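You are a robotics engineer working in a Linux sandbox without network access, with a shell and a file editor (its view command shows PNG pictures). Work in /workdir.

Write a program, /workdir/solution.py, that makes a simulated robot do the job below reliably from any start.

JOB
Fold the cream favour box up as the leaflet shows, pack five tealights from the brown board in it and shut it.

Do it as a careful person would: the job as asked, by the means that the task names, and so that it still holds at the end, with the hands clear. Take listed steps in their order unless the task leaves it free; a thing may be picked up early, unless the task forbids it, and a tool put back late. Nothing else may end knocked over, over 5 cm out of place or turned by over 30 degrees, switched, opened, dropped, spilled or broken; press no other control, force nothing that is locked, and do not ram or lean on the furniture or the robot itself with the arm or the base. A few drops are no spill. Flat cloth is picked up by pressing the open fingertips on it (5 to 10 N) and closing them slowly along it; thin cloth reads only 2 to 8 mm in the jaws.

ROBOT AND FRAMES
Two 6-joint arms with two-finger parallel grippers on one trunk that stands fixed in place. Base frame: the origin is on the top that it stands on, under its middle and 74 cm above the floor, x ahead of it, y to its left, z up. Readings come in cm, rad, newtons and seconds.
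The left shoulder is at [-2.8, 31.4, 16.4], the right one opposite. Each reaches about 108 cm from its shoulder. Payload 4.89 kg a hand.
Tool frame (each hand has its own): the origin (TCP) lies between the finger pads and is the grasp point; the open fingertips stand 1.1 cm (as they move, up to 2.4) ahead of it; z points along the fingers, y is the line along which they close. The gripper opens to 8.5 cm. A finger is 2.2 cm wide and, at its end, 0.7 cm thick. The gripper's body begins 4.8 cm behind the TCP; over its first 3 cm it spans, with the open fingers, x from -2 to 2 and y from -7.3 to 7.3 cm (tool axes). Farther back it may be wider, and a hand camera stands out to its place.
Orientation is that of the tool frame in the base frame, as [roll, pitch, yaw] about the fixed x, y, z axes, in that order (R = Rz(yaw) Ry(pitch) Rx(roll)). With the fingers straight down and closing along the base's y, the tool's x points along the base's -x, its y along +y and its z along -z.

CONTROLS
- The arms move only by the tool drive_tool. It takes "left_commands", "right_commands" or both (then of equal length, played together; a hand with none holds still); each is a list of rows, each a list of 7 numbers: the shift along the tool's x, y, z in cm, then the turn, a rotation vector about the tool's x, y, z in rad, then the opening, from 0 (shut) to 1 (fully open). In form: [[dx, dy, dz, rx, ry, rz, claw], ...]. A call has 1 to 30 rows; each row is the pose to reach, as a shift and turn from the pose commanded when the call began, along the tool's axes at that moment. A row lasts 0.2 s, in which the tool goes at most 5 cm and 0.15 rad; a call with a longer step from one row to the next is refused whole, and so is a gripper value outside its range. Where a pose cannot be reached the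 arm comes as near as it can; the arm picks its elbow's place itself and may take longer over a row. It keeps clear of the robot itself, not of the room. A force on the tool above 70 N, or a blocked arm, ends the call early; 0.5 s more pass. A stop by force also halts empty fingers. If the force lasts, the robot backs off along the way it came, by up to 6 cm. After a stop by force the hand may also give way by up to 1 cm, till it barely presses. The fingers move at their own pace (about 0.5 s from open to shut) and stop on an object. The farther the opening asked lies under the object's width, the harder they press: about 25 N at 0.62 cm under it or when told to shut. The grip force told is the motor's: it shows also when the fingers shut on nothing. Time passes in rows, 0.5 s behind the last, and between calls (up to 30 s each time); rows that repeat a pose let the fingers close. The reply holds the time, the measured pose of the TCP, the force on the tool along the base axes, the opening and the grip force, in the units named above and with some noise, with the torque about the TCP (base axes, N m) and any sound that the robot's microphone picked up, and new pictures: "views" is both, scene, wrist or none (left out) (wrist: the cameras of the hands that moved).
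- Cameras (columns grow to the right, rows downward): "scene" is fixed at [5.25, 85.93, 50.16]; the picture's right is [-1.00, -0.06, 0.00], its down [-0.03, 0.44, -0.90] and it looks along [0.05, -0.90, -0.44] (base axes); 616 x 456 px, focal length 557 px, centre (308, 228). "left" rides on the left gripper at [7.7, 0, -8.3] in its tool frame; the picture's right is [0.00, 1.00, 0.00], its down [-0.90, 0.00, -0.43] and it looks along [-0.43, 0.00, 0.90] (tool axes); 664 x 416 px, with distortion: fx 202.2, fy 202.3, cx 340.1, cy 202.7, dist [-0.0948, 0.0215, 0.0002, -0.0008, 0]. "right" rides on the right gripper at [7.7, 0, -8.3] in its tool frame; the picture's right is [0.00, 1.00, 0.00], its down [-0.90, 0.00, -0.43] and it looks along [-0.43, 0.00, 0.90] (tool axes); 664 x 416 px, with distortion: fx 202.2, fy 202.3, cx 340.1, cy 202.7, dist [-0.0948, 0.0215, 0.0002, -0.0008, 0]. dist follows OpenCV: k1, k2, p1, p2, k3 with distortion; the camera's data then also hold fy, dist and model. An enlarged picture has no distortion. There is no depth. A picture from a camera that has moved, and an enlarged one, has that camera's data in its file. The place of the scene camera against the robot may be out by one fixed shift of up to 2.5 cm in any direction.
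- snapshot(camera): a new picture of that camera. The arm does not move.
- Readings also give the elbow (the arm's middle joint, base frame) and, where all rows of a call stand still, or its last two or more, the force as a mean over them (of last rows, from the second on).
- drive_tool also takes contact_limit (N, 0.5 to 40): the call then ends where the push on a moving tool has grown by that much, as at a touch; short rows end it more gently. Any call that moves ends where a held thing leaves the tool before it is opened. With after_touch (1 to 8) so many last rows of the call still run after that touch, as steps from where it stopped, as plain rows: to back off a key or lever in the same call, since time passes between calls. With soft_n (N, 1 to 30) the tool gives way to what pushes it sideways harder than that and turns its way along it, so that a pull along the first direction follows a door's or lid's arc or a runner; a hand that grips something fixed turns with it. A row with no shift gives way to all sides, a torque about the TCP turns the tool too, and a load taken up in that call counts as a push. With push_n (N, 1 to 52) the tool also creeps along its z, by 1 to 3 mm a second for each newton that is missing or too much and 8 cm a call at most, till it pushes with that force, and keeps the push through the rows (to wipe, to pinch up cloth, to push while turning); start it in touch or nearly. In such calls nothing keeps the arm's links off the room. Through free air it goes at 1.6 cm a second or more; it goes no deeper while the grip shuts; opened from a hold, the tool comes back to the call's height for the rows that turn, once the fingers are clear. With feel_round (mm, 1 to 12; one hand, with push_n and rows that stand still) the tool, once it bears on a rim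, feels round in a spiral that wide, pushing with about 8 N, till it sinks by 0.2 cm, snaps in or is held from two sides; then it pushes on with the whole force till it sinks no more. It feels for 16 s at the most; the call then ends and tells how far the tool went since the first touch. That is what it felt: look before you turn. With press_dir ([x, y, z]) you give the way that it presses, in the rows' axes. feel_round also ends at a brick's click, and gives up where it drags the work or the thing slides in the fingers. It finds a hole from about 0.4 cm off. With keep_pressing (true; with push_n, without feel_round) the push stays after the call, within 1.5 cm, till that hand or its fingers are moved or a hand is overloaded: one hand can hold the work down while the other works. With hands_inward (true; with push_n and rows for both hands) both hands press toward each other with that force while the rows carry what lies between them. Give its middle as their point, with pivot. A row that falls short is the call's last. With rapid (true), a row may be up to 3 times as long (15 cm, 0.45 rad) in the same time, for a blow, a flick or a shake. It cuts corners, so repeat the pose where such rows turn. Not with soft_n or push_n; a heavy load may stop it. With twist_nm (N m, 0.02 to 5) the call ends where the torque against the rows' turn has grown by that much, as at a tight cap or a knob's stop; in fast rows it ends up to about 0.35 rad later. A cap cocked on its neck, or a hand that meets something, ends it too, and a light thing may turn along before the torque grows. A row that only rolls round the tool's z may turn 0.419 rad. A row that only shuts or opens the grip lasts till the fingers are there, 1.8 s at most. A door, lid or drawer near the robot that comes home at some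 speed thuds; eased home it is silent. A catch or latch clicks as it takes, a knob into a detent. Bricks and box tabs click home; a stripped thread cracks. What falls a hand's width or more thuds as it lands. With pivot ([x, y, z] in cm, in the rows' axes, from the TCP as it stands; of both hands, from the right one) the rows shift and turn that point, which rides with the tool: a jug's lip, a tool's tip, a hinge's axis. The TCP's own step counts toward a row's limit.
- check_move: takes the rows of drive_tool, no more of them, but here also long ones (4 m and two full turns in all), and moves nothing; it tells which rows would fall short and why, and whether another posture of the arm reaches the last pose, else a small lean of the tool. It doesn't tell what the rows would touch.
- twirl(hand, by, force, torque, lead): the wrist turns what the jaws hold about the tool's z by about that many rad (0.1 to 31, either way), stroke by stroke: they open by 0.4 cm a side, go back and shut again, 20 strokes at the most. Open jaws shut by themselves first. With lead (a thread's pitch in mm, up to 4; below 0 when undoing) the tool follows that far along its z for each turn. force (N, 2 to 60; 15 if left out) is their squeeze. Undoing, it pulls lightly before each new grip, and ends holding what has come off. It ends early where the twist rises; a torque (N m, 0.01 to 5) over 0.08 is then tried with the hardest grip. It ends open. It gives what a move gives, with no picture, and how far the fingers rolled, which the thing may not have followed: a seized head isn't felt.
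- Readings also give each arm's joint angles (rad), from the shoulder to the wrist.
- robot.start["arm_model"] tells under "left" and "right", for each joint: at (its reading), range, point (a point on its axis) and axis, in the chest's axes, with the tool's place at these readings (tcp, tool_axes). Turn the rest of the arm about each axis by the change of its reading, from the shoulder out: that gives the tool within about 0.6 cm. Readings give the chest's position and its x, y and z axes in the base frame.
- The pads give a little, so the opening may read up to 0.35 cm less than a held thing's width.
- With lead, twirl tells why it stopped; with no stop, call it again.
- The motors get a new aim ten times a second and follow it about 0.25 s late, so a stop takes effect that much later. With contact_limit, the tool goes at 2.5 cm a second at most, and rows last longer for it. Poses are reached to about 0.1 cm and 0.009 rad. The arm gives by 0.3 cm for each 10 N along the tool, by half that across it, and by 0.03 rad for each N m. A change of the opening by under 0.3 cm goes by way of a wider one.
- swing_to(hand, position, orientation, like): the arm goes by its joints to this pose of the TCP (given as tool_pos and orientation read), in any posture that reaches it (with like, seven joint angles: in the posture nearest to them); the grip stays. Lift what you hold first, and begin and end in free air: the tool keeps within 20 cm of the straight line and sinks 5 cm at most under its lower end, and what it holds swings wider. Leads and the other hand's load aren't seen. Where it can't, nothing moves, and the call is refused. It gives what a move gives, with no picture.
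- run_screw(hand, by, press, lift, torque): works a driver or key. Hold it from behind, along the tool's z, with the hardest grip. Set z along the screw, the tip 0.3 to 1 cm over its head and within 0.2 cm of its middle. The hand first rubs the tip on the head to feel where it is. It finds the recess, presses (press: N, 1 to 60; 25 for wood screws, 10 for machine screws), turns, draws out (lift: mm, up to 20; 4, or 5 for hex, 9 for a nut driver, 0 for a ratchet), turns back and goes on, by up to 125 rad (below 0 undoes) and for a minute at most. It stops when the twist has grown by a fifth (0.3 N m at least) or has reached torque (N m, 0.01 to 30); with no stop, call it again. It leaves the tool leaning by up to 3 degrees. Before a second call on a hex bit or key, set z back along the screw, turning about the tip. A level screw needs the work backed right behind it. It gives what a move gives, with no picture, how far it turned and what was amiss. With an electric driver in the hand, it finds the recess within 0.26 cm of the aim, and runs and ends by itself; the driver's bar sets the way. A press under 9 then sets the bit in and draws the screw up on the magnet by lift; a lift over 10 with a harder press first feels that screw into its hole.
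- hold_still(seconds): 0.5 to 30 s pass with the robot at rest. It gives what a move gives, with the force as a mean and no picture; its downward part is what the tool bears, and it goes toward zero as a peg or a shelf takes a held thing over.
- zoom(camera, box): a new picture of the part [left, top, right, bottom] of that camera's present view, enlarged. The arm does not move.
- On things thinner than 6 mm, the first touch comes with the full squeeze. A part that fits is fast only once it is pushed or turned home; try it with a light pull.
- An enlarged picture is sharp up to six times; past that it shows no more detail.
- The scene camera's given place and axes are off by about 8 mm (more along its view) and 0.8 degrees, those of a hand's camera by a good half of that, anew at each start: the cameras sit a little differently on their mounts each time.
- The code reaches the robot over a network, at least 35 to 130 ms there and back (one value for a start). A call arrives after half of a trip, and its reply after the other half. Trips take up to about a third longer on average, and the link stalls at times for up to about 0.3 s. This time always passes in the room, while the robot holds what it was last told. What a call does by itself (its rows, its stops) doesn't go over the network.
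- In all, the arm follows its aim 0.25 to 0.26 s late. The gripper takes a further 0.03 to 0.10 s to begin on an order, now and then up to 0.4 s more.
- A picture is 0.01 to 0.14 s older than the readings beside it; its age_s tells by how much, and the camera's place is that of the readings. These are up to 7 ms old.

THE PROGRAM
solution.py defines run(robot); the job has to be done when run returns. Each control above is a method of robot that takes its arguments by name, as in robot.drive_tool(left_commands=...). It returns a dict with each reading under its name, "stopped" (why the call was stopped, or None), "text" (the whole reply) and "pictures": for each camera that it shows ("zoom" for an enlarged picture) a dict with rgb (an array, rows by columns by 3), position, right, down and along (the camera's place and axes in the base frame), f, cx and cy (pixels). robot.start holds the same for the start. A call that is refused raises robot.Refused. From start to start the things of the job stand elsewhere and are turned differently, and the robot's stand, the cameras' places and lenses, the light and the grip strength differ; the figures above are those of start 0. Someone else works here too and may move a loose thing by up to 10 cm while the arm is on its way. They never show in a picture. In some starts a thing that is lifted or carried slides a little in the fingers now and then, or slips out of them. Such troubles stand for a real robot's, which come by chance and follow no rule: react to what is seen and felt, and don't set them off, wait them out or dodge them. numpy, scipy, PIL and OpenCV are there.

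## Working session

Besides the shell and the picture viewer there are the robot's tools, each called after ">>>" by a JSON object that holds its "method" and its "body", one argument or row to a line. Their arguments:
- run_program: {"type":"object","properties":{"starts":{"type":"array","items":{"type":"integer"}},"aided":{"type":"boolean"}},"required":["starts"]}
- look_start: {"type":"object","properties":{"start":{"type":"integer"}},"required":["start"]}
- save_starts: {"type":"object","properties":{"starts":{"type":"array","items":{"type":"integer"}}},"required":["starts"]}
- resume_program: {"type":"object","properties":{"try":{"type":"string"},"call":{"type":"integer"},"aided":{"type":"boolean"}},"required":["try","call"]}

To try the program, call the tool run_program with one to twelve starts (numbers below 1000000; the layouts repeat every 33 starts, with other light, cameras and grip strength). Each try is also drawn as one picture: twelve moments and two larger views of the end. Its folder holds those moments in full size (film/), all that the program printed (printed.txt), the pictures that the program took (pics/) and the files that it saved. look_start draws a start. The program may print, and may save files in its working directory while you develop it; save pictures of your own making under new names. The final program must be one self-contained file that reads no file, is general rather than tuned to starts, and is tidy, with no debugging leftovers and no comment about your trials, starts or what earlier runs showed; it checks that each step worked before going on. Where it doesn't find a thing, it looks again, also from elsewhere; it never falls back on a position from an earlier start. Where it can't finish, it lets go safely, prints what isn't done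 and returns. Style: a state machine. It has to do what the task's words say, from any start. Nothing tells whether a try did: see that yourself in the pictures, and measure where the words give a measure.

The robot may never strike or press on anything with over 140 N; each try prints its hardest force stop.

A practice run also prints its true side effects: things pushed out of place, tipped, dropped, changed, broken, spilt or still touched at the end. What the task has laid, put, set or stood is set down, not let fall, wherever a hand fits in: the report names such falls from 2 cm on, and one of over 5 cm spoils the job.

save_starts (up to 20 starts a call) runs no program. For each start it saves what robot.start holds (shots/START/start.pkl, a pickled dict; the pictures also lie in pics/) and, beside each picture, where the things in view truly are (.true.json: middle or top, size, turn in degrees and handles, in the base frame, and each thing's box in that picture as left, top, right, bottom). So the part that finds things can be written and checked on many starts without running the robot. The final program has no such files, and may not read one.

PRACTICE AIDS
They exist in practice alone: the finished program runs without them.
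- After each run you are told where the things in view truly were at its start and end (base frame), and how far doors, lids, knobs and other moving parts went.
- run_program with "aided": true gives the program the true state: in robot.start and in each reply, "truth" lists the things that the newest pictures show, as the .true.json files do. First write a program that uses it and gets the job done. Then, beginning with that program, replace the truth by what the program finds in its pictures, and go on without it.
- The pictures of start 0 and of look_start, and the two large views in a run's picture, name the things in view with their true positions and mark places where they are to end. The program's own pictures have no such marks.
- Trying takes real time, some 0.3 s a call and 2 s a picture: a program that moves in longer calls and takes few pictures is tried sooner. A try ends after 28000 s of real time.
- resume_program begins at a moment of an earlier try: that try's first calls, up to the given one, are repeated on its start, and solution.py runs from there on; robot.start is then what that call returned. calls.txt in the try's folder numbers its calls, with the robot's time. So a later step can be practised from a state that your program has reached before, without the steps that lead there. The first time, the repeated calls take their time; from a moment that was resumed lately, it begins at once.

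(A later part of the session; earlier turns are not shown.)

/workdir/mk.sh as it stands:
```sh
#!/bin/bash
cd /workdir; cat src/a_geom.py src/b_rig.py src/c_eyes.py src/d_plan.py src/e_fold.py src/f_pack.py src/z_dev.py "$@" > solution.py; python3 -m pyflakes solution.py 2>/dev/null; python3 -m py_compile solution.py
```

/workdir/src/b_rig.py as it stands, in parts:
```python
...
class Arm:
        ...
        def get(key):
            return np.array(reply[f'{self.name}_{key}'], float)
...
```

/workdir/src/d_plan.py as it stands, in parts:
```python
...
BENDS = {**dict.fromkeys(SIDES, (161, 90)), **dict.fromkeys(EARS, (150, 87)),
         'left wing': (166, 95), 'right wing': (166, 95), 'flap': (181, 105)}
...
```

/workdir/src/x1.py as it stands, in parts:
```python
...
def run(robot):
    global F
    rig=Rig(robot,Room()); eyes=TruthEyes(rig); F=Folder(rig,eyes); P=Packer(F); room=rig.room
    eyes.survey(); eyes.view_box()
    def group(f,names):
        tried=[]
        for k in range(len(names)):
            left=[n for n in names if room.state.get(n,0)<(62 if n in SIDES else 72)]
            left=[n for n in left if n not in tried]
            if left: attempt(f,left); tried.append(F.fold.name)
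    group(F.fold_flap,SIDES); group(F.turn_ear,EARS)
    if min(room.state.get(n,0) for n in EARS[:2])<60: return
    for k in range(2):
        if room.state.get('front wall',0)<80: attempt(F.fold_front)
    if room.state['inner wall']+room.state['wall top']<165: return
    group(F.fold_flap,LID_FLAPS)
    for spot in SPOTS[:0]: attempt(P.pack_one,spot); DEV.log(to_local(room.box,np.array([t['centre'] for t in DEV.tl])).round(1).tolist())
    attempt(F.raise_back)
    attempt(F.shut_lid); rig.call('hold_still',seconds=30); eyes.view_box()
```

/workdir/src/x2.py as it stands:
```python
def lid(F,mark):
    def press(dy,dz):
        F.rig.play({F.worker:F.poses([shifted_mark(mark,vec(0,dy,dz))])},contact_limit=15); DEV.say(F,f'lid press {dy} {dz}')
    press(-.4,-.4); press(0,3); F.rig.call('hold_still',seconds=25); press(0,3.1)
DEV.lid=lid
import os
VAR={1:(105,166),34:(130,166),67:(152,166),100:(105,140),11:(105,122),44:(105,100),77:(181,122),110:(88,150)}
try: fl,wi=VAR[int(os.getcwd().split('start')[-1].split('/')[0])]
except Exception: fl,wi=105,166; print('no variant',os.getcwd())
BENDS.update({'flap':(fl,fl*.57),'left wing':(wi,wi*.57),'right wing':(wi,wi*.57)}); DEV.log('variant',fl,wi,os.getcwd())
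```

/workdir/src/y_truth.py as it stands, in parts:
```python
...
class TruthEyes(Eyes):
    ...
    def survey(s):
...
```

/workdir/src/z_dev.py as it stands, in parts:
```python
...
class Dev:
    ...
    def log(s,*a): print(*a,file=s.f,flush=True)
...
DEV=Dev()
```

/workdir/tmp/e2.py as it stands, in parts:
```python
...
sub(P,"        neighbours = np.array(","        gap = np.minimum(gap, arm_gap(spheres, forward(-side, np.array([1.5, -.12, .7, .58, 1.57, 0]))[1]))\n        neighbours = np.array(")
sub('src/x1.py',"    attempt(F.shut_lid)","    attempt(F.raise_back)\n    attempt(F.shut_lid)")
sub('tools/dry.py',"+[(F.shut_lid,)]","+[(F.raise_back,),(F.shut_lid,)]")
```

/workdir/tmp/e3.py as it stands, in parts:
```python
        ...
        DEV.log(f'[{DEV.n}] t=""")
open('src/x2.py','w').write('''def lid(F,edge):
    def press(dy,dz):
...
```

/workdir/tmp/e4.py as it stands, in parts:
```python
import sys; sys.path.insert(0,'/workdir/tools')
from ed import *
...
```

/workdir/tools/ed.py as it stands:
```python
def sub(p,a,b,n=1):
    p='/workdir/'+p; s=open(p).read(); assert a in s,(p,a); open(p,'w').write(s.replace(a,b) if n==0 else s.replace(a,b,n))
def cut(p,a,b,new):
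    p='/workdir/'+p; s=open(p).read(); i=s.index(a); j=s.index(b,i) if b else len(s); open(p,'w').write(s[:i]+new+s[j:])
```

```bash
cd /workdir; grep -B3 '!!!' tmp/dry8140.txt | cut -c1-200; grep -A3 "== shut_lid" tmp/dry814[01].txt | cut -c1-200
python3 - <<'EOF'
import sys; sys.path.insert(0,'/workdir/tools')
from ed import *
cut('src/x2.py',"import os",None,'''VAR={1:(105,166),11:(130,166),17:(152,166),2:(105,140),7:(105,122),23:(105,100),24:(181,122),26:(88,150)}
def variant():
    fl,wi=VAR.get(DEV.layout,(105,166))
    BENDS.update({'flap':(fl,fl*.57),'left wing':(wi,wi*.57),'right wing':(wi,wi*.57)}); DEV.log('variant',fl,wi)
''')
sub('src/x1.py',"eyes.survey(); ","eyes.survey(); variant(); ")
EOF
./mk.sh src/y_truth.py src/x1.py src/x2.py
```

```text
 plan left side 1.3 1 [  2.89  -3.92 -25.     1.61   4.88   4.5    0.2    0.28 155.66]
   stop: as much as was asked |  [ 1.2  -0.09  2.66  2.56  1.91  0.25]
 touch -0.050000000000000044 [ 0.  0. 35.]
!!! right ok True jump 0.08 gap 16.5 room -0.4 qmin [-0.46 -0.35  1.3   1.23  1.55 -1.75] qmax [ 0.81  0.13  2.25  2.82  1.61 -0.59]
--
 down False -0.1000000000000072 4.1 [ 0.  0. 35.]
 slid 4.1 [ 0.  0. 35.]
 open 4.8 [ 0.  0. 35.]
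!!! right ok False jump 0.11 gap 5.7 room 3.4 qmin [ 0.78 -0.29  0.56  0.49  1.59  0.5 ] qmax [1.19 0.44 1.36 1.58 1.81 1.08]
tmp/dry8140.txt:== shut_lid
tmp/dry8140.txt- plan lid 2.2 1 [-3.79 -2.   -2.11  1.2  -2.75 -6.4   0.11 -0.53 96.96]
tmp/dry8140.txt-   stop: as much as was asked |  [-0.42 -0.38  2.58  1.9   1.18 -2.34]
tmp/dry8140.txt- touch -0.04999999999999427 [ 0.  0. 35.]
--
tmp/dry8141.txt:== shut_lid
tmp/dry8141.txt- plan lid 2.2 -1 [ 2.   -2.   -3.3   1.69  4.08 -6.4   0.06 -0.54 93.79]
tmp/dry8141.txt-   stop: as much as was asked |  [ 0.57 -0.05  2.61  2.89  1.19 -0.78]
tmp/dry8141.txt- touch -0.04999999999999338 [ 0.  0. 35.]
```

>>> {"method": "run_program", "body": {
  "starts": [1,11,17,2,7,23,24,26],
  "aided": true
}}

```text
start 1: the program ran to its end; ended at 537 s after 244 calls; force stops 0; side effects: none; picture: runs/045_start1/film.png
truly, at the start (base frame, cm): cream favour box middle [18.1, 16.4, 0.2], turned 149.0 degrees; tealight middle [8.1, -24.6, 1.9], turned -115.0 degrees; cream favour box inside top [18.0, 16.3, 0.3], turned 149.0 degrees; tealight middle [24.0, -26.8, 1.9], turned -64.0 degrees; tealight middle [16.7, -21.2, 1.9], turned -98.0 degrees; tealight middle [9.3, -15.7, 1.9], turned -132.0 degrees; tealight middle [25.2, -17.9, 1.9], turned -81.0 degrees; box leaflet middle [47.1, 3.3, 13.3], turned -95.0 degrees; cream favour box left side middle [27.8, 10.5, 0.2], turned to -0.0 degrees (shut 90.0, open 0.0); cream favour box left front ear middle [32.6, 18.4, 0.2], turned to -0.0 degrees (shut 90.0, open 0.0); cream favour box left back ear middle [22.9, 2.7, 0.2], turned to 0.0 degrees (shut 90.0, open 0.0); cream favour box left lid wing middle [17.2, -4.6, 0.2], turned to 0.0 degrees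 (shut 90.0, open 0.0); cream favour box front wall middle [23.0, 24.4, 0.2], turned to -0.0 degrees (shut 90.0, open 0.0); cream favour box wall top middle [24.5, 26.9, 0.2], turned to -0.0 degrees (shut 90.0, open 0.0)
truly, at the end (base frame, cm): cream favour box middle [13.9, 9.4, 0.2], turned 101.0 degrees; tealight middle [8.1, -24.9, 1.9], turned -114.0 degrees; cream favour box inside top [13.8, 9.4, 0.3], turned 101.0 degrees; tealight middle [24.0, -26.8, 1.9], turned -63.0 degrees; tealight middle [16.6, -21.4, 1.9], turned -97.0 degrees; tealight middle [9.2, -16.0, 1.9], turned -131.0 degrees; tealight middle [25.0, -17.9, 1.9], turned -80.0 degrees; cream favour box inner wall middle [22.4, 11.1, 7.1], turned to 17.3 degrees (shut 90.0, open 0.0); cream favour box right back ear middle [6.5, 13.7, 2.7], turned to 86.8 degrees (shut 90.0, open 0.0); cream favour box right side middle [12.3, 17.8, 2.8], turned to 91.4 degrees (shut 90.0, open 0.0); cream favour box left back ear middle [8.6, 2.6, 2.7], turned to 86.2 degrees (shut 90.0, open 0.0); cream favour box right front ear middle [19.1, 16.2, 2.7], turned to 88.6 degrees (shut 90.0, open 0.0); cream favour box wall top middle [23.8, 11.3, 4.5], turned to 52.8 degrees (shut 90.0, open 0.0); cream favour box left side middle [15.6, 1.0, 2.8], turned to 91.3 degrees (shut 90.0, open 0.0); cream favour box back wall middle [4.8, 7.6, 0.2], turned to 0.1 degrees (shut 90.0, open 0.0); cream favour box left front ear middle [21.3, 5.1, 2.7], turned to 88.7 degrees (shut 90.0, open 0.0)
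truly, parts that move: cream favour box left side turns from 90 (shut) to 0 (open) degrees: -0 at the start, -0 to 153.8 on the way, 91.3 at the end; cream favour box left front ear turns from 90 (shut) to 0 (open) degrees: -0 at the start, -55.5 to 149.7 on the way, 88.7 at the end; cream favour box left back ear turns from 90 (shut) to 0 (open) degrees: 0 at the start, -55.3 to 149.8 on the way, 86.2 at the end; cream favour box left lid wing turns from 90 (shut) to 0 (open) degrees: 0 at the start, 0 to 0 on the way, 0 at the end; cream favour box front wall turns from 90 (shut) to 0 (open) degrees: -0 at the start, -0.2 to 90.5 on the way, 56.8 at the end; cream favour box wall top turns from 90 (shut) to 0 (open) degrees: -0 at the start, -0 to 96.3 on the way, 52.8 at the end; cream favour box back wall turns from 90 (shut) to 0 (open) degrees: -0 at the start, -0.7 to 0.6 on the way, 0.1 at the end; cream favour box right side turns from 90 (shut) to 0 (open) degrees: -0 at the start, -0 to 154.9 on the way, 91.4 at the end

start 11: the program ran to its end; ended at 871 s after 388 calls; force stops 0; side effects: none; picture: runs/045_start11/film.png
truly, at the start (base frame, cm): cream favour box middle [13.4, 22.5, 0.2], turned 3.0 degrees; tealight middle [6.8, -24.2, 1.9], turned -127.0 degrees; cream favour box inside top [13.4, 22.6, 0.3], turned 3.0 degrees; tealight middle [9.9, -15.7, 1.9], turned -144.0 degrees; tealight middle [21.9, -29.6, 1.9], turned -76.0 degrees; tealight middle [24.9, -21.1, 1.9], turned -93.0 degrees; box leaflet middle [47.9, 2.0, 13.3], turned -90.0 degrees; cream favour box right front ear middle [25.2, 13.9, 0.2], turned to -0.0 degrees (shut 90.0, open 0.0); brown board middle [15.9, -22.6, 0.5], turned -110.0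 degrees; cream favour box inner wall middle [14.3, 7.2, 0.2], turned to 0.0 degrees (shut 90.0, open 0.0); cream favour box wall top middle [14.1, 10.2, 0.2], turned to -0.0 degrees (shut 90.0, open 0.0); cream favour box right side middle [24.7, 23.1, 0.2], turned to -0.0 degrees (shut 90.0, open 0.0)
truly, at the end (base frame, cm): cream favour box middle [28.4, -6.6, 0.2], turned 10.0 degrees; tealight middle [6.8, -24.2, 1.9], turned -127.0 degrees; cream favour box inside top [28.4, -6.5, 0.3], turned 10.0 degrees; tealight middle [9.8, -15.7, 1.9], turned -144.0 degrees; tealight middle [21.9, -29.6, 1.9], turned -76.0 degrees; tealight middle [24.9, -21.2, 1.9], turned -93.0 degrees; tealight middle [15.9, -22.7, 1.9], turned -110.0 degrees; cream favour box lid flap middle [25.9, 7.4, 16.4], turned to 74.9 degrees (shut 90.0, open 0.0); cream favour box left lid wing middle [17.8, 3.2, 10.5], turned to 75.3 degrees (shut 90.0, open 0.0); cream favour box lid middle [26.1, 6.3, 9.4], turned to 19.1 degrees (shut 90.0, open 0.0); cream favour box right lid wing middle [34.3, 6.2, 10.5], turned to 94.0 degrees (shut 90.0, open 0.0); cream favour box inner wall middle [29.7, -13.7, 5.5], turned to 63.4 degrees (shut 90.0, open 0.0); cream favour box left back ear middle [21.7, -1.3, 2.8], turned to 88.7 degrees (shut 90.0, open 0.0); cream favour box left side middle [19.9, -8.2, 2.8], turned to 90.6 degrees (shut 90.0, open 0.0); cream favour box wall top middle [30.2, -16.3, 4.7], turned to 52.6 degrees (shut 90.0, open 0.0); cream favour box left front ear middle [24.0, -13.9, 2.8], turned to 88.2 degrees (shut 90.0, open 0.0)
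truly, parts that move: cream favour box right front ear turns from 90 (shut) to 0 (open) degrees: -0 at the start, -58.9 to 150.2 on the way, 88.6 at the end; cream favour box inner wall turns from 90 (shut) to 0 (open) degrees: 0 at the start, 0 to 110.5 on the way, 63.4 at the end; cream favour box wall top turns from 90 (shut) to 0 (open) degrees: -0 at the start, -0 to 97.9 on the way, 52.6 at the end; cream favour box right side turns from 90 (shut) to 0 (open) degrees: -0 at the start, -0 to 154.9 on the way, 91.5 at the end; cream favour box back wall turns from 90 (shut) to 0 (open) degrees: -0 at the start, -0.7 to 90.6 on the way, 44.6 at the end; cream favour box right back ear turns from 90 (shut) to 0 (open) degrees: 0 at the start, -58.8 to 150 on the way, 89.1 at the end; cream favour box front wall turns from 90 (shut) to 0 (open) degrees: -0 at the start, -0.1 to 91.1 on the way, 51.8 at the end; cream favour box left side turns from 90 (shut) to 0 (open) degrees: -0 at the start, -0 to 152.1 on the way, 90.6 at the end

start 17: the program ran to its end; ended at 907 s after 398 calls; force stops 0; side effects: none; picture: runs/045_start17/film.png
truly, at the start (base frame, cm): cream favour box middle [20.5, 19.9, 0.2], turned 19.0 degrees; tealight middle [19.5, -22.5, 1.9], turned -9.0 degrees; cream favour box inside top [20.5, 20.1, 0.3], turned 19.0 degrees; tealight middle [12.7, -8.0, 1.9], turned 42.0 degrees; tealight middle [20.8, -4.2, 1.9], turned 59.0 degrees; tealight middle [27.7, -18.7, 1.9], turned 8.0 degrees; tealight middle [20.2, -13.4, 1.9], turned 25.0 degrees; box leaflet middle [47.2, 11.7, 13.3], turned -88.0 degrees; cream favour box right front ear middle [34.2, 14.8, 0.2], turned to -0.0 degrees (shut 90.0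, open 0.0); cream favour box right side middle [31.2, 23.6, 0.2], turned to -0.0 degrees (shut 90.0, open 0.0); cream favour box right back ear middle [28.2, 32.4, 0.2], turned to 0.0 degrees (shut 90.0, open 0.0); brown board middle [20.2, -13.4, 0.5], turned 25.0 degrees; cream favour box front wall middle [23.5, 11.1, 0.2], turned to -0.0 degrees (shut 90.0, open 0.0); cream favour box wall top middle [24.5, 8.3, 0.2], turned to -0.0 degrees (shut 90.0, open 0.0); cream favour box inner wall middle [25.4, 5.5, 0.2], turned to 0.0 degrees (shut 90.0, open 0.0)
truly, at the end (base frame, cm): cream favour box middle [28.0, 8.4, 0.2], turned 66.0 degrees; tealight middle [19.5, -22.5, 1.9], turned -9.0 degrees; cream favour box inside top [27.9, 8.5, 0.3], turned 66.0 degrees; tealight middle [12.7, -8.0, 1.9], turned 42.0 degrees; tealight middle [20.8, -4.2, 1.9], turned 59.0 degrees; tealight middle [27.7, -18.7, 1.9], turned 8.0 degrees; tealight middle [20.2, -13.4, 1.9], turned 25.0 degrees; cream favour box lid flap middle [21.5, 11.4, 17.4], turned to 60.8 degrees (shut 90.0, open 0.0); cream favour box left lid wing middle [17.7, 4.2, 10.5], turned to 94.0 degrees (shut 90.0, open 0.0); cream favour box lid middle [19.3, 12.4, 10.4], turned to 43.7 degrees (shut 90.0, open 0.0); cream favour box right lid wing middle [24.4, 18.8, 10.6], turned to 97.5 degrees (shut 90.0, open 0.0); cream favour box left back ear middle [19.9, 5.9, 2.8], turned to 89.0 degrees (shut 90.0, open 0.0); cream favour box wall top middle [33.8, 5.8, 5.4], turned to 94.1 degrees (shut 90.0, open 0.0); cream favour box left side middle [24.5, 0.6, 2.8], turned to 90.9 degrees (shut 90.0, open 0.0); cream favour box back wall middle [20.4, 11.9, 2.2], turned to 50.4 degrees (shut 90.0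, open 0.0); cream favour box right back ear middle [24.6, 16.2, 2.7], turned to 88.9 degrees (shut 90.0, open 0.0)
truly, parts that move: cream favour box right front ear turns from 90 (shut) to 0 (open) degrees: -0 at the start, -53.1 to 150.3 on the way, 89.6 at the end; cream favour box right side turns from 90 (shut) to 0 (open) degrees: -0 at the start, -0 to 153.2 on the way, 91.3 at the end; cream favour box right back ear turns from 90 (shut) to 0 (open) degrees: 0 at the start, -53 to 149.7 on the way, 88.9 at the end; cream favour box front wall turns from 90 (shut) to 0 (open) degrees: -0 at the start, -0.1 to 90.5 on the way, 89.5 at the end; cream favour box wall top turns from 90 (shut) to 0 (open) degrees: -0 at the start, -0 to 95.7 on the way, 94.1 at the end; cream favour box inner wall turns from 90 (shut) to 0 (open) degrees: 0 at the start, 0 to 110.2 on the way, 85 at the end; cream favour box back wall turns from 90 (shut) to 0 (open) degrees: -0 at the start, -0.7 to 90.5 on the way, 50.4 at the end; cream favour box left side turns from 90 (shut) to 0 (open) degrees: -0 at the start, -0 to 152 on the way, 90.9 at the end

start 2: the program ran to its end; ended at 602 s after 215 calls; force stops 0; side effects: none; picture: runs/045_start2/film.png
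truly, at the start (base frame, cm): cream favour box middle [16.7, 24.6, 0.2], turned 165.0 degrees; cream favour box inside top [16.7, 24.4, 0.3], turned 165.0 degrees; tealight middle [18.5, -24.4, 1.9], turned -58.0 degrees; tealight middle [18.9, -15.4, 1.9], turned -75.0 degrees; box leaflet middle [43.8, 15.7, 13.3], turned -104.0 degrees; cream favour box left back ear middle [25.3, 12.8, 0.2], turned to 0.0 degrees (shut 90.0, open 0.0); cream favour box left side middle [27.7, 21.7, 0.2], turned to -0.0 degrees (shut 90.0, open 0.0)
truly, at the end (base frame, cm): cream favour box middle [4.5, 19.9, 0.2], turned -140.0 degrees; tealight middle [2.9, -14.8, 1.9], turned -126.0 degrees; cream favour box inside top [4.7, 19.8, 0.3], turned -140.0 degrees; tealight middle [18.5, -24.4, 1.9], turned -58.0 degrees; tealight middle [2.6, -23.8, 1.9], turned -109.0 degrees; tealight middle [18.9, -15.4, 1.9], turned -75.0 degrees; tealight middle [10.7, -19.6, 1.9], turned -92.0 degrees; cream favour box right back ear middle [4.3, 11.2, 2.9], turned to 86.8 degrees (shut 90.0, open 0.0); cream favour box right side middle [-2.1, 14.3, 2.8], turned to 88.9 degrees (shut 90.0, open 0.0); cream favour box left back ear middle [13.1, 18.6, 2.8], turned to 87.1 degrees (shut 90.0, open 0.0); cream favour box right front ear middle [-4.0, 21.2, 2.9], turned to 87.6 degrees (shut 90.0, open 0.0); cream favour box left side middle [11.2, 25.4, 2.8], turned to 90.4 degrees (shut 90.0, open 0.0); cream favour box back wall middle [10.5, 12.8, 0.2], turned to -0.0 degrees (shut 90.0, open 0.0); cream favour box left front ear middle [4.8, 28.5, 2.8], turned to 87.5 degrees (shut 90.0, open 0.0); cream favour box front wall middle [-1.4, 27.1, 0.2], turned to 0.3 degrees (shut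 90.0, open 0.0); cream favour box lid middle [16.2, 6.0, 0.2], turned to 0.2 degrees (shut 90.0, open 0.0)
truly, parts that move: cream favour box left back ear turns from 90 (shut) to 0 (open) degrees: 0 at the start, -68 to 149.3 on the way, 87.1 at the end; cream favour box left side turns from 90 (shut) to 0 (open) degrees: -0 at the start, -0 to 157.7 on the way, 90.4 at the end; cream favour box back wall turns from 90 (shut) to 0 (open) degrees: -0 at the start, -0.6 to 1.3 on the way, -0 at the end; cream favour box front wall turns from 90 (shut) to 0 (open) degrees: -0 at the start, -0.1 to 0.3 on the way, 0.3 at the end; cream favour box right side turns from 90 (shut) to 0 (open) degrees: -0 at the start, -0 to 157.3 on the way, 88.9 at the end; cream favour box left front ear turns from 90 (shut) to 0 (open) degrees: -0 at the start, -68.1 to 148.7 on the way, 87.5 at the end; cream favour box wall top turns from 90 (shut) to 0 (open) degrees: -0 at the start, -0 to 0.7 on the way, 0.6 at the end; cream favour box right back ear turns from 90 (shut) to 0 (open) degrees: 0 at the start, -66.7 to 150.2 on the way, 86.8 at the end

start 7: the program crashed; ended at 72 s after 20 calls; force stops 0; side effects: none; picture: runs/045_start7/film.png
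truly, at the start (base frame, cm): cream favour box middle [11.5, 26.2, 0.2], turned -160.0 degrees; tealight middle [28.3, -8.3, 1.9], turned -76.0 degrees; cream favour box inside top [11.6, 26.1, 0.3], turned -160.0 degrees; tealight middle [11.8, -16.3, 1.9], turned -110.0 degrees; tealight middle [20.0, -12.3, 1.9], turned -93.0 degrees; tealight middle [12.3, -7.3, 1.9], turned -127.0 degrees; tealight middle [27.8, -17.3, 1.9], turned -59.0 degrees; box leaflet middle [48.8, 12.1, 13.3], turned -85.0 degrees; cream favour box left lid wing middle [27.5, 12.5, 0.2], turned to 0.0 degrees (shut 90.0, open 0.0); cream favour box left back ear middle [25.4, 21.5, 0.2], turned to 0.0 degrees (shut 90.0, open 0.0)
truly, at the end (base frame, cm): cream favour box middle [10.9, 25.6, 0.2], turned -159.0 degrees; tealight middle [28.3, -8.3, 1.9], turned -76.0 degrees; cream favour box inside top [11.0, 25.5, 0.3], turned -159.0 degrees; tealight middle [11.8, -16.4, 1.9], turned -110.0 degrees; tealight middle [20.0, -12.3, 1.9], turned -93.0 degrees; tealight middle [12.3, -7.4, 1.9], turned -127.0 degrees; tealight middle [27.8, -17.3, 1.9], turned -59.0 degrees; cream favour box back wall middle [14.2, 16.9, 0.2], turned to 0.0 degrees (shut 90.0, open 0.0); cream favour box right side middle [0.3, 21.6, 0.2], turned to 0.1 degrees (shut 90.0, open 0.0); cream favour box right back ear middle [3.6, 13.0, 0.2], turned to 0.1 degrees (shut 90.0, open 0.0); cream favour box front wall middle [7.6, 34.4, 0.2], turned to 0.2 degrees (shut 90.0, open 0.0); cream favour box left side middle [21.5, 29.7, 0.2], turned to 0.1 degrees (shut 90.0, open 0.0); cream favour box left back ear middle [24.8, 21.0, 0.2], turned to 0.1 degrees (shut 90.0, open 0.0); cream favour box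 lid middle [17.4, 8.7, 0.2], turned to 0.0 degrees (shut 90.0, open 0.0); cream favour box right front ear middle [-3.0, 30.3, 0.2], turned to 0.0 degrees (shut 90.0, open 0.0); cream favour box wall top middle [6.5, 37.1, 0.2], turned to 0.0 degrees (shut 90.0, open 0.0)
truly, parts that move: cream favour box left lid wing turns from 90 (shut) to 0 (open) degrees: 0 at the start, 0 to 0 on the way, 0 at the end; cream favour box left back ear turns from 90 (shut) to 0 (open) degrees: 0 at the start, 0 to 0.1 on the way, 0.1 at the end; cream favour box back wall turns from 90 (shut) to 0 (open) degrees: -0 at the start, -0 to 0.1 on the way, 0 at the end; cream favour box left side turns from 90 (shut) to 0 (open) degrees: -0 at the start, -0 to 0.1 on the way, 0.1 at the end; cream favour box front wall turns from 90 (shut) to 0 (open) degrees: -0 at the start, -0 to 0.3 on the way, 0.2 at the end; cream favour box lid turns from 90 (shut) to 0 (open) degrees: -0 at the start, -0 to -0 on the way, 0 at the end; cream favour box right side turns from 90 (shut) to 0 (open) degrees: -0 at the start, -0 to 0.1 on the way, 0.1 at the end; cream favour box right back ear turns from 90 (shut) to 0 (open) degrees: 0 at the start, 0 to 0.1 on the way, 0.1 at the end
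Traceback (most recent call last):
  File "solution.py", line 1284, in attempt
    try: DEV.log('==',f.__name__,*a); f(*a); F.eyes.view_box(F.worker); return
                                      ~^^^^
  File "solution.py", line 974, in fold_flap
    self.take_stance(lambda state: [flap_fold(name, state) for name in names])
    ~~~~~~~~~~~~~~~~^^^^^^^^^^^^^^^^^^^^^^^^^^^^^^^^^^^^^^^^^^^^^^^^^^^^^^^^^^
  File "solution.py", line 909, in take_stance
    fold, stance, _ = self.fold, self.stance, self.worker = self.make_room(make_folds)
                                                            ~~~~~~~~~~~~~~^^^^^^^^^^^^
  File "solution.py", line 904, in make_room
    raise Trouble('there is no room to work')
<run_path>.Trouble: there is no room to work

During handling of the above exception, another exception occurred:

Traceback (most recent call last):
  File "solution.py", line 1301, in run
    group(F.fold_flap,SIDES); group(F.turn_ear,EARS)
    ~~~~~^^^^^^^^^^^^^^^^^^^
  File "solution.py", line 1300, in group
    if left: attempt(f,left); tried.append(F.fold.name)
             ~~~~~~~^^^^^^^^
  File "solution.py", line 1288, in attempt
    F.rig.play({F.worker:[F.worker.aim._replace(w=F.worker.aim.w and F.worker.aim.w+1)]},wait=3)
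                          ^^^^^^^^^^^^
AttributeError: 'NoneType' object has no attribute 'aim'

start 23: the program ran to its end; ended at 515 s after 225 calls; force stops 2, the hardest at 79 N; side effects: none; picture: runs/045_start23/film.png
truly, at the start (base frame, cm): cream favour box middle [17.6, 26.2, 0.2], turned 159.0 degrees; tealight middle [17.4, -20.1, 1.9], turned -119.0 degrees; cream favour box inside top [17.6, 26.1, 0.3], turned 159.0 degrees; tealight middle [12.7, -12.3, 1.9], turned -153.0 degrees; tealight middle [26.6, -20.1, 1.9], turned -102.0 degrees; tealight middle [22.2, -28.0, 1.9], turned -85.0 degrees; tealight middle [8.3, -20.1, 1.9], turned -136.0 degrees; box leaflet middle [47.4, 3.9, 13.3], turned -93.0 degrees; cream favour box left back ear middle [24.9, 13.5, 0.2], turned to 0.0 degrees (shut 90.0, open 0.0); cream favour box left side middle [28.2, 22.2, 0.2], turned to -0.0 degrees (shut 90.0, open 0.0)
truly, at the end (base frame, cm): cream favour box middle [32.0, 33.8, 0.2], turned 128.0 degrees; tealight middle [17.4, -20.1, 1.9], turned -119.0 degrees; cream favour box inside top [31.8, 33.7, 0.3], turned 128.0 degrees; tealight middle [12.7, -12.3, 1.9], turned -153.0 degrees; tealight middle [26.6, -20.1, 1.9], turned -102.0 degrees; tealight middle [22.2, -28.0, 1.9], turned -85.0 degrees; tealight middle [8.3, -20.1, 1.9], turned -136.0 degrees; cream favour box inner wall middle [39.2, 39.4, 6.6], turned to 26.0 degrees (shut 90.0, open 0.0); cream favour box right side middle [26.7, 40.6, 2.8], turned to 91.9 degrees (shut 90.0, open 0.0); cream favour box right back ear middle [23.4, 34.3, 2.7], turned to 86.9 degrees (shut 90.0, open 0.0); cream favour box right front ear middle [33.5, 42.2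, 2.7], turned to 88.6 degrees (shut 90.0, open 0.0); cream favour box wall top middle [40.3, 40.3, 4.0], turned to 54.7 degrees (shut 90.0, open 0.0); cream favour box left back ear middle [30.4, 25.4, 2.7], turned to 87.3 degrees (shut 90.0, open 0.0); cream favour box left side middle [37.2, 27.1, 2.8], turned to 91.9 degrees (shut 90.0, open 0.0); cream favour box left front ear middle [40.5, 33.3, 2.7], turned to 88.3 degrees (shut 90.0, open 0.0); cream favour box front wall middle [38.8, 39.1, 1.9], turned to 41.9 degrees (shut 90.0, open 0.0)
truly, parts that move: cream favour box left back ear turns from 90 (shut) to 0 (open) degrees: 0 at the start, -55 to 147.9 on the way, 87.3 at the end; cream favour box left side turns from 90 (shut) to 0 (open) degrees: -0 at the start, -0 to 153.7 on the way, 91.9 at the end; cream favour box back wall turns from 90 (shut) to 0 (open) degrees: -0 at the start, -0.6 to 0.6 on the way, 0 at the end; cream favour box front wall turns from 90 (shut) to 0 (open) degrees: -0 at the start, -0.2 to 90.5 on the way, 41.9 at the end; cream favour box right side turns from 90 (shut) to 0 (open) degrees: -0 at the start, -0 to 154.6 on the way, 91.9 at the end; cream favour box left front ear turns from 90 (shut) to 0 (open) degrees: -0 at the start, -55.1 to 148.3 on the way, 88.3 at the end; cream favour box wall top turns from 90 (shut) to 0 (open) degrees: -0 at the start, -0 to 96.8 on the way, 54.7 at the end; cream favour box right back ear turns from 90 (shut) to 0 (open) degrees: 0 at the start, -56.3 to 150.2 on the way, 86.9 at the end

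start 24: the program crashed; ended at 298 s after 121 calls; force stops 0; side effects: favour is still touched; picture: runs/045_start24/film.png
truly, at the start (base frame, cm): cream favour box middle [14.9, 22.2, 0.2], turned -179.0 degrees; tealight middle [23.4, -20.8, 1.9], turned -50.0 degrees; tealight middle [7.5, -22.4, 1.9], turned -101.0 degrees; tealight middle [22.5, -11.8, 1.9], turned -67.0 degrees; tealight middle [15.0, -17.1, 1.9], turned -84.0 degrees; box leaflet middle [43.4, -2.6, 13.3], turned -96.0 degrees; cream favour box left lid wing middle [25.4, 4.0, 0.2], turned to 0.0 degrees (shut 90.0, open 0.0); cream favour box left back ear middle [26.4, 13.2, 0.2], turned to 0.0 degrees (shut 90.0, open 0.0); cream favour box left side middle [26.2, 22.5, 0.2], turned to -0.0 degrees (shut 90.0, open 0.0)
truly, at the end (base frame, cm): cream favour box middle [25.1, 23.3, 0.1], turned 165.0 degrees; tealight middle [6.6, -13.4, 1.9], turned -118.0 degrees; cream favour box inside top [25.0, 23.1, 0.3], turned 165.0 degrees; tealight middle [23.4, -20.8, 1.9], turned -50.0 degrees; tealight middle [7.5, -22.4, 1.9], turned -101.0 degrees; tealight middle [22.5, -11.8, 1.9], turned -67.0 degrees; tealight middle [15.0, -17.1, 1.9], turned -84.0 degrees; cream favour box left back ear middle [29.0, 15.5, 2.9], turned to 86.7 degrees (shut 90.0, open 0.0); cream favour box back wall middle [22.7, 14.3, 0.1], turned to 0.2 degrees (shut 90.0, open 0.0); cream favour box left side middle [33.5, 21.1, 2.8], turned to 88.4 degrees (shut 90.0, open 0.0); cream favour box right side middle [16.7, 25.5, 2.8], turned to 90.2 degrees (shut 90.0, open 0.0); cream favour box left front ear middle [32.3, 28.1, 2.9], turned to 86.4 degrees (shut 90.0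, open 0.0); cream favour box right back ear middle [13.1, 17.2, 2.8], turned to -26.5 degrees (shut 90.0, open 0.0); cream favour box front wall middle [27.5, 32.3, 0.2], turned to 0.0 degrees (shut 90.0, open 0.0); cream favour box lid middle [20.4, 5.8, 0.2], turned to -0.0 degrees (shut 90.0, open 0.0); cream favour box wall top middle [28.2, 35.2, 0.2], turned to 1.1 degrees (shut 90.0, open 0.0)
truly, parts that move: cream favour box left lid wing turns from 90 (shut) to 0 (open) degrees: 0 at the start, 0 to 0 on the way, 0 at the end; cream favour box left back ear turns from 90 (shut) to 0 (open) degrees: 0 at the start, -58.7 to 149.1 on the way, 86.7 at the end; cream favour box left side turns from 90 (shut) to 0 (open) degrees: -0 at the start, -0 to 154.8 on the way, 88.4 at the end; cream favour box back wall turns from 90 (shut) to 0 (open) degrees: -0 at the start, -0.4 to 0.5 on the way, 0.2 at the end; cream favour box front wall turns from 90 (shut) to 0 (open) degrees: -0 at the start, -0.1 to 0.1 on the way, 0 at the end; cream favour box right side turns from 90 (shut) to 0 (open) degrees: -0 at the start, -0 to 152.6 on the way, 90.2 at the end; cream favour box left front ear turns from 90 (shut) to 0 (open) degrees: -0 at the start, -58.8 to 149.6 on the way, 86.4 at the end; cream favour box lid turns from 90 (shut) to 0 (open) degrees: -0 at the start, -0.1 to 0.1 on the way, -0 at the end
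Traceback (most recent call last):
  File "solution.py", line 1284, in attempt
    try: DEV.log('==',f.__name__,*a); f(*a); F.eyes.view_box(F.worker); return
                                      ~^^^^
  File "solution.py", line 1007, in turn_ear
    self.pinch_fold(lambda state: [EarFold(name, state) for name in names])
    ~~~~~~~~~~~~~~~^^^^^^^^^^^^^^^^^^^^^^^^^^^^^^^^^^^^^^^^^^^^^^^^^^^^^^^^
  File "solution.py", line 991, in pinch_fold
    self.take_stance(make_folds)
    ~~~~~~~~~~~~~~~~^^^^^^^^^^^^
  File "solution.py", line 924, in take_stance
    rig.travel(self.worker, self.poses([hovering(fold.marks[0])])[0])
    ~~~~~~~~~~^^^^^^^^^^^^^^^^^^^^^^^^^^^^^^^^^^^^^^^^^^^^^^^^^^^^^^^
  File "solution.py", line 515, in travel
    self.play({arm: [Pose(p[i], R[i], goal.w) for i in rows[1:]] + [goal]}, 4.9, .149, wait=1)
    ~~~~~~~~~^^^^^^^^^^^^^^^^^^^^^^^^^^^^^^^^^^^^^^^^^^^^^^^^^^^^^^^^^^^^^^^^^^^^^^^^^^^^^^^^^
  File "solution.py", line 422, in play
    raise Trouble(stopped)
<run_path>.Trouble: a pose was out of reach

During handling of the above exception, another exception occurred:

Traceback (most recent call last):
  File "solution.py", line 1301, in run
    group(F.fold_flap,SIDES); group(F.turn_ear,EARS)
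                              ~~~~~^^^^^^^^^^^^^^^^^
  File "solution.py", line 1300, in group
    if left: attempt(f,left); tried.append(F.fold.name)
             ~~~~~~~^^^^^^^^
  File "solution.py", line 1289, in attempt
    F.rig.play({arm:[shifted(arm.aim,max(0,14-arm.aim.p[2])*Z)] for arm in F.rig.arms}); F.eyes.view_box()
    ~~~~~~~~~~^^^^^^^^^^^^^^^^^^^^^^^^^^^^^^^^^^^^^^^^^^^^^^^^^^^^^^^^^^^^^^^^^^^^^^^^^
  File "solution.py", line 422, in play
    raise Trouble(stopped)
<run_path>.Trouble: a pose was out of reach

start 26: the program ran to its end; ended at 579 s after 203 calls; force stops 0; side effects: none; picture: runs/045_start26/film.png
truly, at the start (base frame, cm): cream favour box middle [14.2, 23.2, 0.2], turned -170.0 degrees; tealight middle [19.4, -20.4, 1.9], turned 53.0 degrees; cream favour box inside top [14.3, 23.1, 0.3], turned -170.0 degrees; tealight middle [3.9, -10.6, 1.9], turned 121.0 degrees; tealight middle [3.4, -19.5, 1.9], turned 104.0 degrees; tealight middle [11.7, -15.5, 1.9], turned 87.0 degrees; tealight middle [19.9, -11.4, 1.9], turned 70.0 degrees; box leaflet middle [45.1, 9.7, 13.3], turned -85.0 degrees; cream favour box left lid wing middle [27.4, 6.8, 0.2], turned to 0.0 degrees (shut 90.0, open 0.0); cream favour box left back ear middle [27.0, 16.1, 0.2], turned to 0.0 degrees (shut 90.0, open 0.0)
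truly, at the end (base frame, cm): cream favour box middle [6.7, 19.3, 0.2], turned -127.0 degrees; tealight middle [19.4, -20.5, 1.9], turned 53.0 degrees; cream favour box inside top [6.8, 19.2, 0.3], turned -127.0 degrees; tealight middle [4.0, -10.6, 1.9], turned 120.0 degrees; tealight middle [3.4, -19.6, 1.9], turned 104.0 degrees; tealight middle [11.7, -15.6, 1.9], turned 87.0 degrees; tealight middle [19.9, -11.5, 1.9], turned 70.0 degrees; cream favour box right back ear middle [8.4, 10.8, 2.8], turned to 87.7 degrees (shut 90.0, open 0.0); cream favour box right side middle [1.4, 12.3, 2.8], turned to 89.8 degrees (shut 90.0, open 0.0); cream favour box left back ear middle [15.3, 20.0, 2.8], turned to 86.7 degrees (shut 90.0, open 0.0); cream favour box right front ear middle [-1.9, 18.6, 2.8], turned to 87.8 degrees (shut 90.0, open 0.0); cream favour box left side middle [11.9, 26.2, 2.8], turned to 89.2 degrees (shut 90.0, open 0.0); cream favour box back wall middle [14.1, 13.7, 0.2], turned to -0.0 degrees (shut 90.0, open 0.0); cream favour box left front ear middle [4.9, 27.8, 2.8], turned to 86.9 degrees (shut 90.0, open 0.0); cream favour box front wall middle [-0.8, 24.9, 0.2], turned to 0.1 degrees (shut 90.0, open 0.0); cream favour box lid middle [21.1, 8.4, 0.2], turned to 0.1 degrees (shut 90.0, open 0.0)
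truly, parts that move: cream favour box left lid wing turns from 90 (shut) to 0 (open) degrees: 0 at the start, 0 to 0 on the way, 0 at the end; cream favour box left back ear turns from 90 (shut) to 0 (open) degrees: 0 at the start, -60.2 to 149.2 on the way, 86.7 at the end; cream favour box back wall turns from 90 (shut) to 0 (open) degrees: -0 at the start, -0.2 to 0.3 on the way, -0 at the end; cream favour box left side turns from 90 (shut) to 0 (open) degrees: -0 at the start, -0 to 155.3 on the way, 89.2 at the end; cream favour box front wall turns from 90 (shut) to 0 (open) degrees: -0 at the start, -0 to 0.1 on the way, 0.1 at the end; cream favour box right side turns from 90 (shut) to 0 (open) degrees: -0 at the start, -0 to 152.8 on the way, 89.8 at the end; cream favour box left front ear turns from 90 (shut) to 0 (open) degrees: -0 at the start, -60.3 to 146.8 on the way, 86.9 at the end; cream favour box lid turns from 90 (shut) to 0 (open) degrees: -0 at the start, -0.1 to 0.6 on the way, 0.1 at the end
```

```bash
cd /workdir; f(){ grep -v "stop: .*by as much" | sed -e 's/  */ /g' -e 's/left/L/g; s/right/R/g; s/front/F/g; s/back/B/g; s/ wall//g' | cut -c1-${1:-140}; }; echo "## 17";  sed -n '/== raise_back/,$p' runs/045_start17/log.txt | f; for s in 11 1 23; do echo "## $s"; sed -n '/== fold_front/,$p' runs/045_start$s/log.txt | grep -Ev "preload|stroke|touch|low f" | f 150 | head -36; done
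```

```text
## 17
== raise_B
 plan B 2.3 1 [ 0. 0. 8.46 1.57 6.35 -6.4 -0.02 -0.41 -96.3 ]
 touch 0.04640267374941964 [0.6 0. 1. ]
 [316] gripped f [-0.1 -0.6 0.6] w 0.28 z 2.28 hf 25.3 top=91.5 inner=87.7 
 [318] lifted B f [ 1. -1. -0.3] w 0.28 z 12.59 hf 25.7 top=93.1 inner=86.1 F=90.4 lid=3.3 L B ear=88.4 
[326] t=778.6 view R [26.1 10.8 51. ] lid=-0.1 B=25.3
== shut_lid
 plan lid 2.2 -1 [ -1.73 -2. 25. 0.01 5. -6.4 0.1 -0.4 -79.66]
 touch -0.06272417312397738 [0.4 0. 1.2]
 [344] lid rise 22 92 f [1.2 0.2 0.4] w 0.01 z 15.13 hf [-2.9 26.7] lid=21.1 R wing=97.6 
 [347] lid rise 32 92 f [ 1. -0.3 0.5] w 0.01 z 14.36 hf [-3.43 26.1 ] lid=31.8 
 [350] lid rise 42 92 f [1. 0.3 0.9] w 0.01 z 13.26 hf [-2.38 26.4 ] lid=42.2 
 [356] lid 56 f [0.9 0.2 0.8] w 0.01 z 9.82 hf [0.61 1.2 ] B=90.5 L B ear=90.0 R B ear=90.0 
 [359] lid bent f [1.3 0.1 4. ] w 0.01 z 9.95 hf [-1.28 -0.5 ] flap=108.5 
 [362] lid guided 62 f [ 1.6 -0.4 4.5] w 0.01 z 9.2 hf [-0.15 -1.1 ] lid=49.1 flap=115.5 
 [365] lid guided 68 f [ 0.2 -1.2 5.2] w 0.01 z 8.35 hf [-0.95 -1. ] lid=57.4 flap=122.0 
 [368] lid guided 74 f [1.2 1.4 2.5] w 0.01 z 7.49 hf [0.02 0. ] lid=66.9 flap=126.4 
 [371] lid alone f [ 0.1 -0.2 1.4] w 0.01 z 7.41 hf [0.25 0.1 ] flap=89.2 
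 [374] lid 82 f [0.5 0. 2.6] w 0.01 z 7.32 hf [ 0.33 -0.1 ] lid=68.9 
 [377] lid 88 f [0.2 0.8 2. ] w 0.01 z 7.28 hf [-0.2 -0.6] flap=86.5 
 [380] lid 91 f [-0.3 0.3 3. ] w 0.01 z 7.17 hf [-0.29 0.3 ] flap=82.0 
 [383] lid press -0.4 -0.4 f [1. 0.8 5.3] w 0.01 z 6.37 hf [0.68 1.6 ] lid=83.6 flap=47.3 
 [386] lid press 0 3 f [-0.4 0.5 1.2] w 0.01 z 8.31 hf [ 0.47 -0.5 ] lid=64.9 flap=60.0 B=88.0 
 [390] lid press 0 3.1 f [1.3 0. 0.7] w 0.01 z 8.38 hf [0.08 0.1 ] 
[396] t=873.9 view L [28. 8.4 66. ] lid=43.7 B=50.4
[399] t=906.5 view L [28. 8.4 66. ] 
## 11
== fold_F
 plan inner 2.3 1 [ -1.88 -6.01 -19.13 3.68 -2.44 2.96 0.44 0.1 -91.69]
 [186] up f [ 2. -0.9 2.8] w 0.0 z 8.18 hf 39.3 inner=35.5 top=26.4 L side=88.2 F=90.5 L F ear=90.3 
 [190] crease f [ 8.2 -2.8 11.3] w 0.0 z 6.26 hf 38.6 top=56.7 inner=32.3 L F ear=106.5 R F ear=106.5 
 [192] flat f [ 3.5 -5.2 29. ] w 0.0 z 5.99 hf 38.6 top=77.3 inner=20.1 L F ear=104.7 R F ear=104.2 
 [194] slid f [1.1 1. 1.5] w 0.0 z 6.76 hf 37.9 inner=26.0 top=55.2 F=88.4 L F ear=89.5 R F ear=89.5 
 [196] open f [-0. -0.2 1.3] w 6.55 z 5.86 hf 37.5 top=64.0 inner=35.3 F=70.4 
 [198] catch f [0.1 0.2 1.6] w 4.57 z 4.84 hf 37.7 top=73.2 inner=40.1 F=85.4 
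 [204] shut f [ 2.9 -1.5 0.8] w 0.93 z 1.97 hf 37.9 inner=110.5 top=69.6 
 [206] down f [ 7.9 -0.3 18.5] w 0.93 z 1.96 hf 38.3 
 [208] loose f [ 0.6 0.2 -0.1] w 2.73 z 1.47 hf 37.9 
 [211] home f [ 2.4 -4.3 27.1] w 0.0 z 6.06 hf 37.6 
[217] t=499.9 view R [20.8 10.6 11. ] inner=108.9
== fold_flap ['L wing', 'R wing', 'flap']
 plan L wing 1.0 -1 [19.3 -2. 25. 0.51 6. 18.6 0.46 -0.37 46.65]
 plan R wing 2.3 1 [ 19.76 -2.23 -25. 1.94 -6. 16.82 -0.35 -0.45 -4.2 ]
 [235] over f [ 1. -0. 2.7] w 0.0 z 1.54 hf 35.8 
[240] t=560.3 view R [20.8 10.5 12. ] inner=105.8
== fold_flap ['L wing', 'flap']
 plan L wing 1.2 -1 [ 19.3 -2. 25. 0.7 5.79 13.66 0.29 -0.33 126.16]
 plan flap -1.8 1 [ 4.49 -5.18 -25. 1.71 3.21 13.95 -0.55 -0.4 169.49]
 plan moved L wing 2.2 [25.94 -0.29 7.1 ]
 shift R 1 2.1 [20.8 10.5 12. ] -> [25.94 -0.29 7.1 ]
[250] t=597.5 view R [26. -0.2 7. ] R wing=94.1
 plan L wing 2.3 -1 [ 19.49 -3.48 15.29 1.17 2.2 17.55 0.4 -0.15 144.78]
 [268] over f [0.6 0.6 3.9] w 0.0 z 1.44 hf 27.0 
[273] t=652.8 view L [26.1 -0.1 7. ] inner=63.7 top=51.6
== fold_flap ['flap']
 plan flap 2.4 -1 [ 2.29 -8.79 -18.32 1.41 4.39 14. 0.03 -0.37 -37.47]
 [292] over f [ 1.8 -1.5 1.2] w 0.0 z 3.22 hf 30.9 
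[297] t=709.3 view L [26.4 -0.3 8. ] F=51.2
== raise_B
 plan B 2.4 -1 [ 0. 0. 1.11 0.56 3.06 -6.4 0.42 -0.45 39.26]
 [308] gripped f [-2.1 -0.5 0. ] w 0.31 z 2.24 hf 31.8 inner=66.6 top=55.0 F=49.2 R side=90.6 flap=74.5 
 [310] lifted B f [ 1.1 -2.4 0.5] w 0.33 z 12.67 hf 29.8 R F ear=93.5 lid=3.3 L F ear=94.0 
[318] t=754.3 view L [26.5 -0.2 8. ] inner=64.0 R F ear=89.3 L B ear=88.5 top=53.2 B=26.9 lid=0.2
## 1
== fold_F
 plan inner 0.9 -1 [ 2. -6.69 -1.71 0.53 -4.86 1.5 -0.09 0.19 -36.19]
 plan moved inner 2.3 [ 14.39 8.97 100.69]
 shift L 1 3.0 [ 17.1 8.7 100. ] -> [ 14.39 8.97 100.69]
[163] t=410.4 view L [ 14.3 9. 101. ] 
 plan inner 2.4 1 [ -0.86 -7.09 -20.77 2.65 -0.73 4.65 0.29 0.47 167.23]
 [179] up f [ 4. -1.3 1.6] w 0.0 z 8.1 hf 34.1 inner=18.9 top=40.3 F=90.5 L F ear=90.2 R F ear=90.2 
 [183] crease f [ 4.5 -2.6 12.4] w 0.0 z 6.33 hf 33.3 top=59.7 inner=11.2 
 [185] flat f [ 0.8 -3.9 25.1] w 0.0 z 5.85 hf 33.6 top=96.3 inner=9.6 
 [187] slid f [ 1.1 -0.7 1.3] w 0.0 z 6.62 hf 34.1 top=72.0 F=87.3 
 [189] open f [ 0.6 -0.5 1.1] w 6.51 z 5.88 hf 33.6 top=81.6 inner=14.0 F=71.8 R F ear=88.6 
 [191] catch f [12. 8.9 8. ] w 5.14 z 5.21 hf 34.2 inner=27.5 F=79.2 L F ear=108.1 R F ear=107.9 L side=92.0 
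 stop: stopped in row 4 (R hand): the held thing L the tool; the commanded pose is now the measured one | [ 1.41 0.16 2.67 3.1 2.02 -0.22] [ 0.92 0.3 
 [198] shut f [-0.4 0.2 5.5] w 5.06 z 2.42 hf 36.2 top=84.9 inner=25.6 F=74.3 L F ear=89.2 
 [203] shut f [-3.2 -1.8 5.7] w 4.78 z 2.44 hf 36.6 F=77.0 inner=24.0 
 stop: stopped in row 4 (R hand): the held thing L the tool; the commanded pose is now the measured one | [ 1.41 0.17 2.67 3.11 2.02 -0.22] [ 0.92 0.2
 stop: stopped in row 1 (R hand): the held thing L the tool; the commanded pose is now the measured one | [ 1.4 0.17 2.67 3.12 2.02 -0.22] [ 0.92 0.29
 [210] shut f [-3. -1.3 6.6] w 4.56 z 2.45 hf 37.9 top=85.4 F=78.5 
 stop: stopped in row 4 (R hand): the held thing L the tool; the commanded pose is now the measured one | [ 1.41 0.17 2.67 3.11 2.03 -0.21] [ 0.92 0.2
 stop: stopped in row 1 (R hand): the held thing L the tool; the commanded pose is now the measured one | [ 1.4 0.17 2.67 3.12 2.02 -0.23] [ 0.92 0.29
 stop: stopped in row 1 (R hand): the held thing L the tool; the commanded pose is now the measured one | [ 1.4 0.17 2.67 3.11 2.02 -0.22] [ 0.92 0.29
 stop: stopped in row 1 (R hand): the held thing L the tool; the commanded pose is now the measured one | [ 1.4 0.17 2.67 3.13 2.02 -0.23] [ 0.92 0.29
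 stop: stopped in row 1 (R hand): the held thing L the tool; the commanded pose is now the measured one | [ 1.41 0.18 2.67 3.14 2.02 -0.22] [ 0.92 0.2
 [220] shut f [-4.1 1.8 9.7] w 4.37 z 2.47 hf 34.5 top=85.0 F=79.5 inner=26.4 
 stop: stopped in row 4 (R hand): the held thing L the tool; the commanded pose is now the measured one | [ 1.4 0.17 2.67 3.13 2.01 -0.23] [ 0.92 0.29
 stop: stopped in row 1 (R hand): the held thing L the tool; the commanded pose is now the measured one | [ 1.4 0.17 2.67 3.14 2.01 -0.23] [ 0.92 0.29
 stop: stopped in row 1 (R hand): the held thing L the tool; the commanded pose is now the measured one | [ 1.4 0.18 2.67 3.14 2.02 -0.23] [ 0.92 0.29
 stop: stopped in row 1 (R hand): the held thing L the tool; the commanded pose is now the measured one | [ 1.4 0.18 2.67 3.14 2.02 -0.23] [ 0.92 0.29
 [229] shut f [-3.9 2.6 7.9] w 4.3 z 2.4 hf 33.7 top=86.3 F=81.1 inner=25.2 
 stop: stopped in row 4 (R hand): the held thing L the tool; the commanded pose is now the measured one | [ 1.4 0.18 2.67 3.13 2.02 -0.23] [ 0.92 0.3 
 stop: stopped in row 2 (R hand): the held thing L the tool; the commanded pose is now the measured one | [ 1.4 0.18 2.67 3.13 2.02 -0.23] [ 0.92 0.3 
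 [233] down f [-0.6 3.5 12.5] w 4.69 z 1.88 hf 34.9 top=79.7 inner=37.6 
 [235] loose f [-1.6 2.9 9.1] w 4.69 z 1.88 hf 35.1 
 [238] home f [-4.7 -2.6 24.8] w 0.01 z 5.88 hf 35.4 inner=25.7 top=87.1 F=61.0 
[245] t=536.5 view R [ 13.9 9.4 101. ] inner=17.3 R side=91.4 top=52.8
## 23
== fold_F
 plan inner 2.5 -1 [ -0.57 -3.56 5.67 3.37 0.9 4.53 -0.28 0.25 -45.79]
 [180] up f [ 3. -1.1 2.4] w 0.0 z 7.86 hf 29.4 inner=14.7 top=45.4 F=90.5 L F ear=90.3 
 [184] crease f [ 2.7 1.3 11.6] w 0.0 z 6.05 hf 29.2 top=61.2 inner=7.3 R F ear=90.3 
 [186] flat f [-0.3 2.2 26.3] w 0.0 z 5.55 hf 28.4 top=96.8 F=87.7 
 [188] slid f [ 0.1 -0.8 0.6] w 0.0 z 6.44 hf 27.7 top=72.3 
 [190] open f [0.6 0.8 1. ] w 6.48 z 5.46 hf 29.8 top=86.1 inner=10.0 F=71.1 L F ear=88.6 
 [192] catch f [ 9.1 -3.1 7.9] w 5.0 z 4.91 hf 28.1 inner=33.3 top=77.6 F=79.3 L F ear=107.3 R F ear=107.4 R side=92.0 
 stop: stopped in row 5 (L hand): the force on the tool passed its limit at 79 N (the readings are from after the stop); the commanded pose is now the
TROUBLE stopped in row 5 (L hand): the force on the tool passed its limit at 79 N (the readings are from after the stop); the commanded pose is now th
[199] t=467.5 view L [ 32.5 34.2 128. ] inner=48.4 L side=91.7 L F ear=88.5 top=51.9 F=49.5 R F ear=89.0
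== fold_F
 plan inner 2.5 -1 [ 1.95 -6.89 -0.89 2.41 -1.98 2.56 -0.18 0.13 -51.88]
 [211] crease f [-0.2 0.2 0.6] w 0.0 z 5.57 hf 28.4 inner=55.2 top=62.3 F=61.4 
 [213] flat f [-5.4 2.5 26.1] w 0.0 z 5.48 hf 26.1 inner=58.6 top=60.0 
 [215] slid f [-0.5 0.5 0.3] w 0.0 z 6.32 hf 27.9 inner=54.4 F=55.3 
 [217] open f [2.3 1.8 3.2] w 6.59 z 5.44 hf 27.7 inner=48.3 top=56.5 F=38.7 
 [219] catch f [ 9.5 1.2 19.2] w 4.77 z 5.27 hf 26.7 inner=25.0 top=87.0 R F ear=92.7 F=63.4 
 stop: stopped in row 5 (L hand): the force on the tool passed its limit at 70 N (the readings are from after the stop); the commanded pose is now the
TROUBLE stopped in row 5 (L hand): the force on the tool passed its limit at 70 N (the readings are from after the stop); the commanded pose is now th
[226] t=515.3 view L [ 32. 33.8 128. ] R F ear=88.6 top=54.7 F=41.9
```

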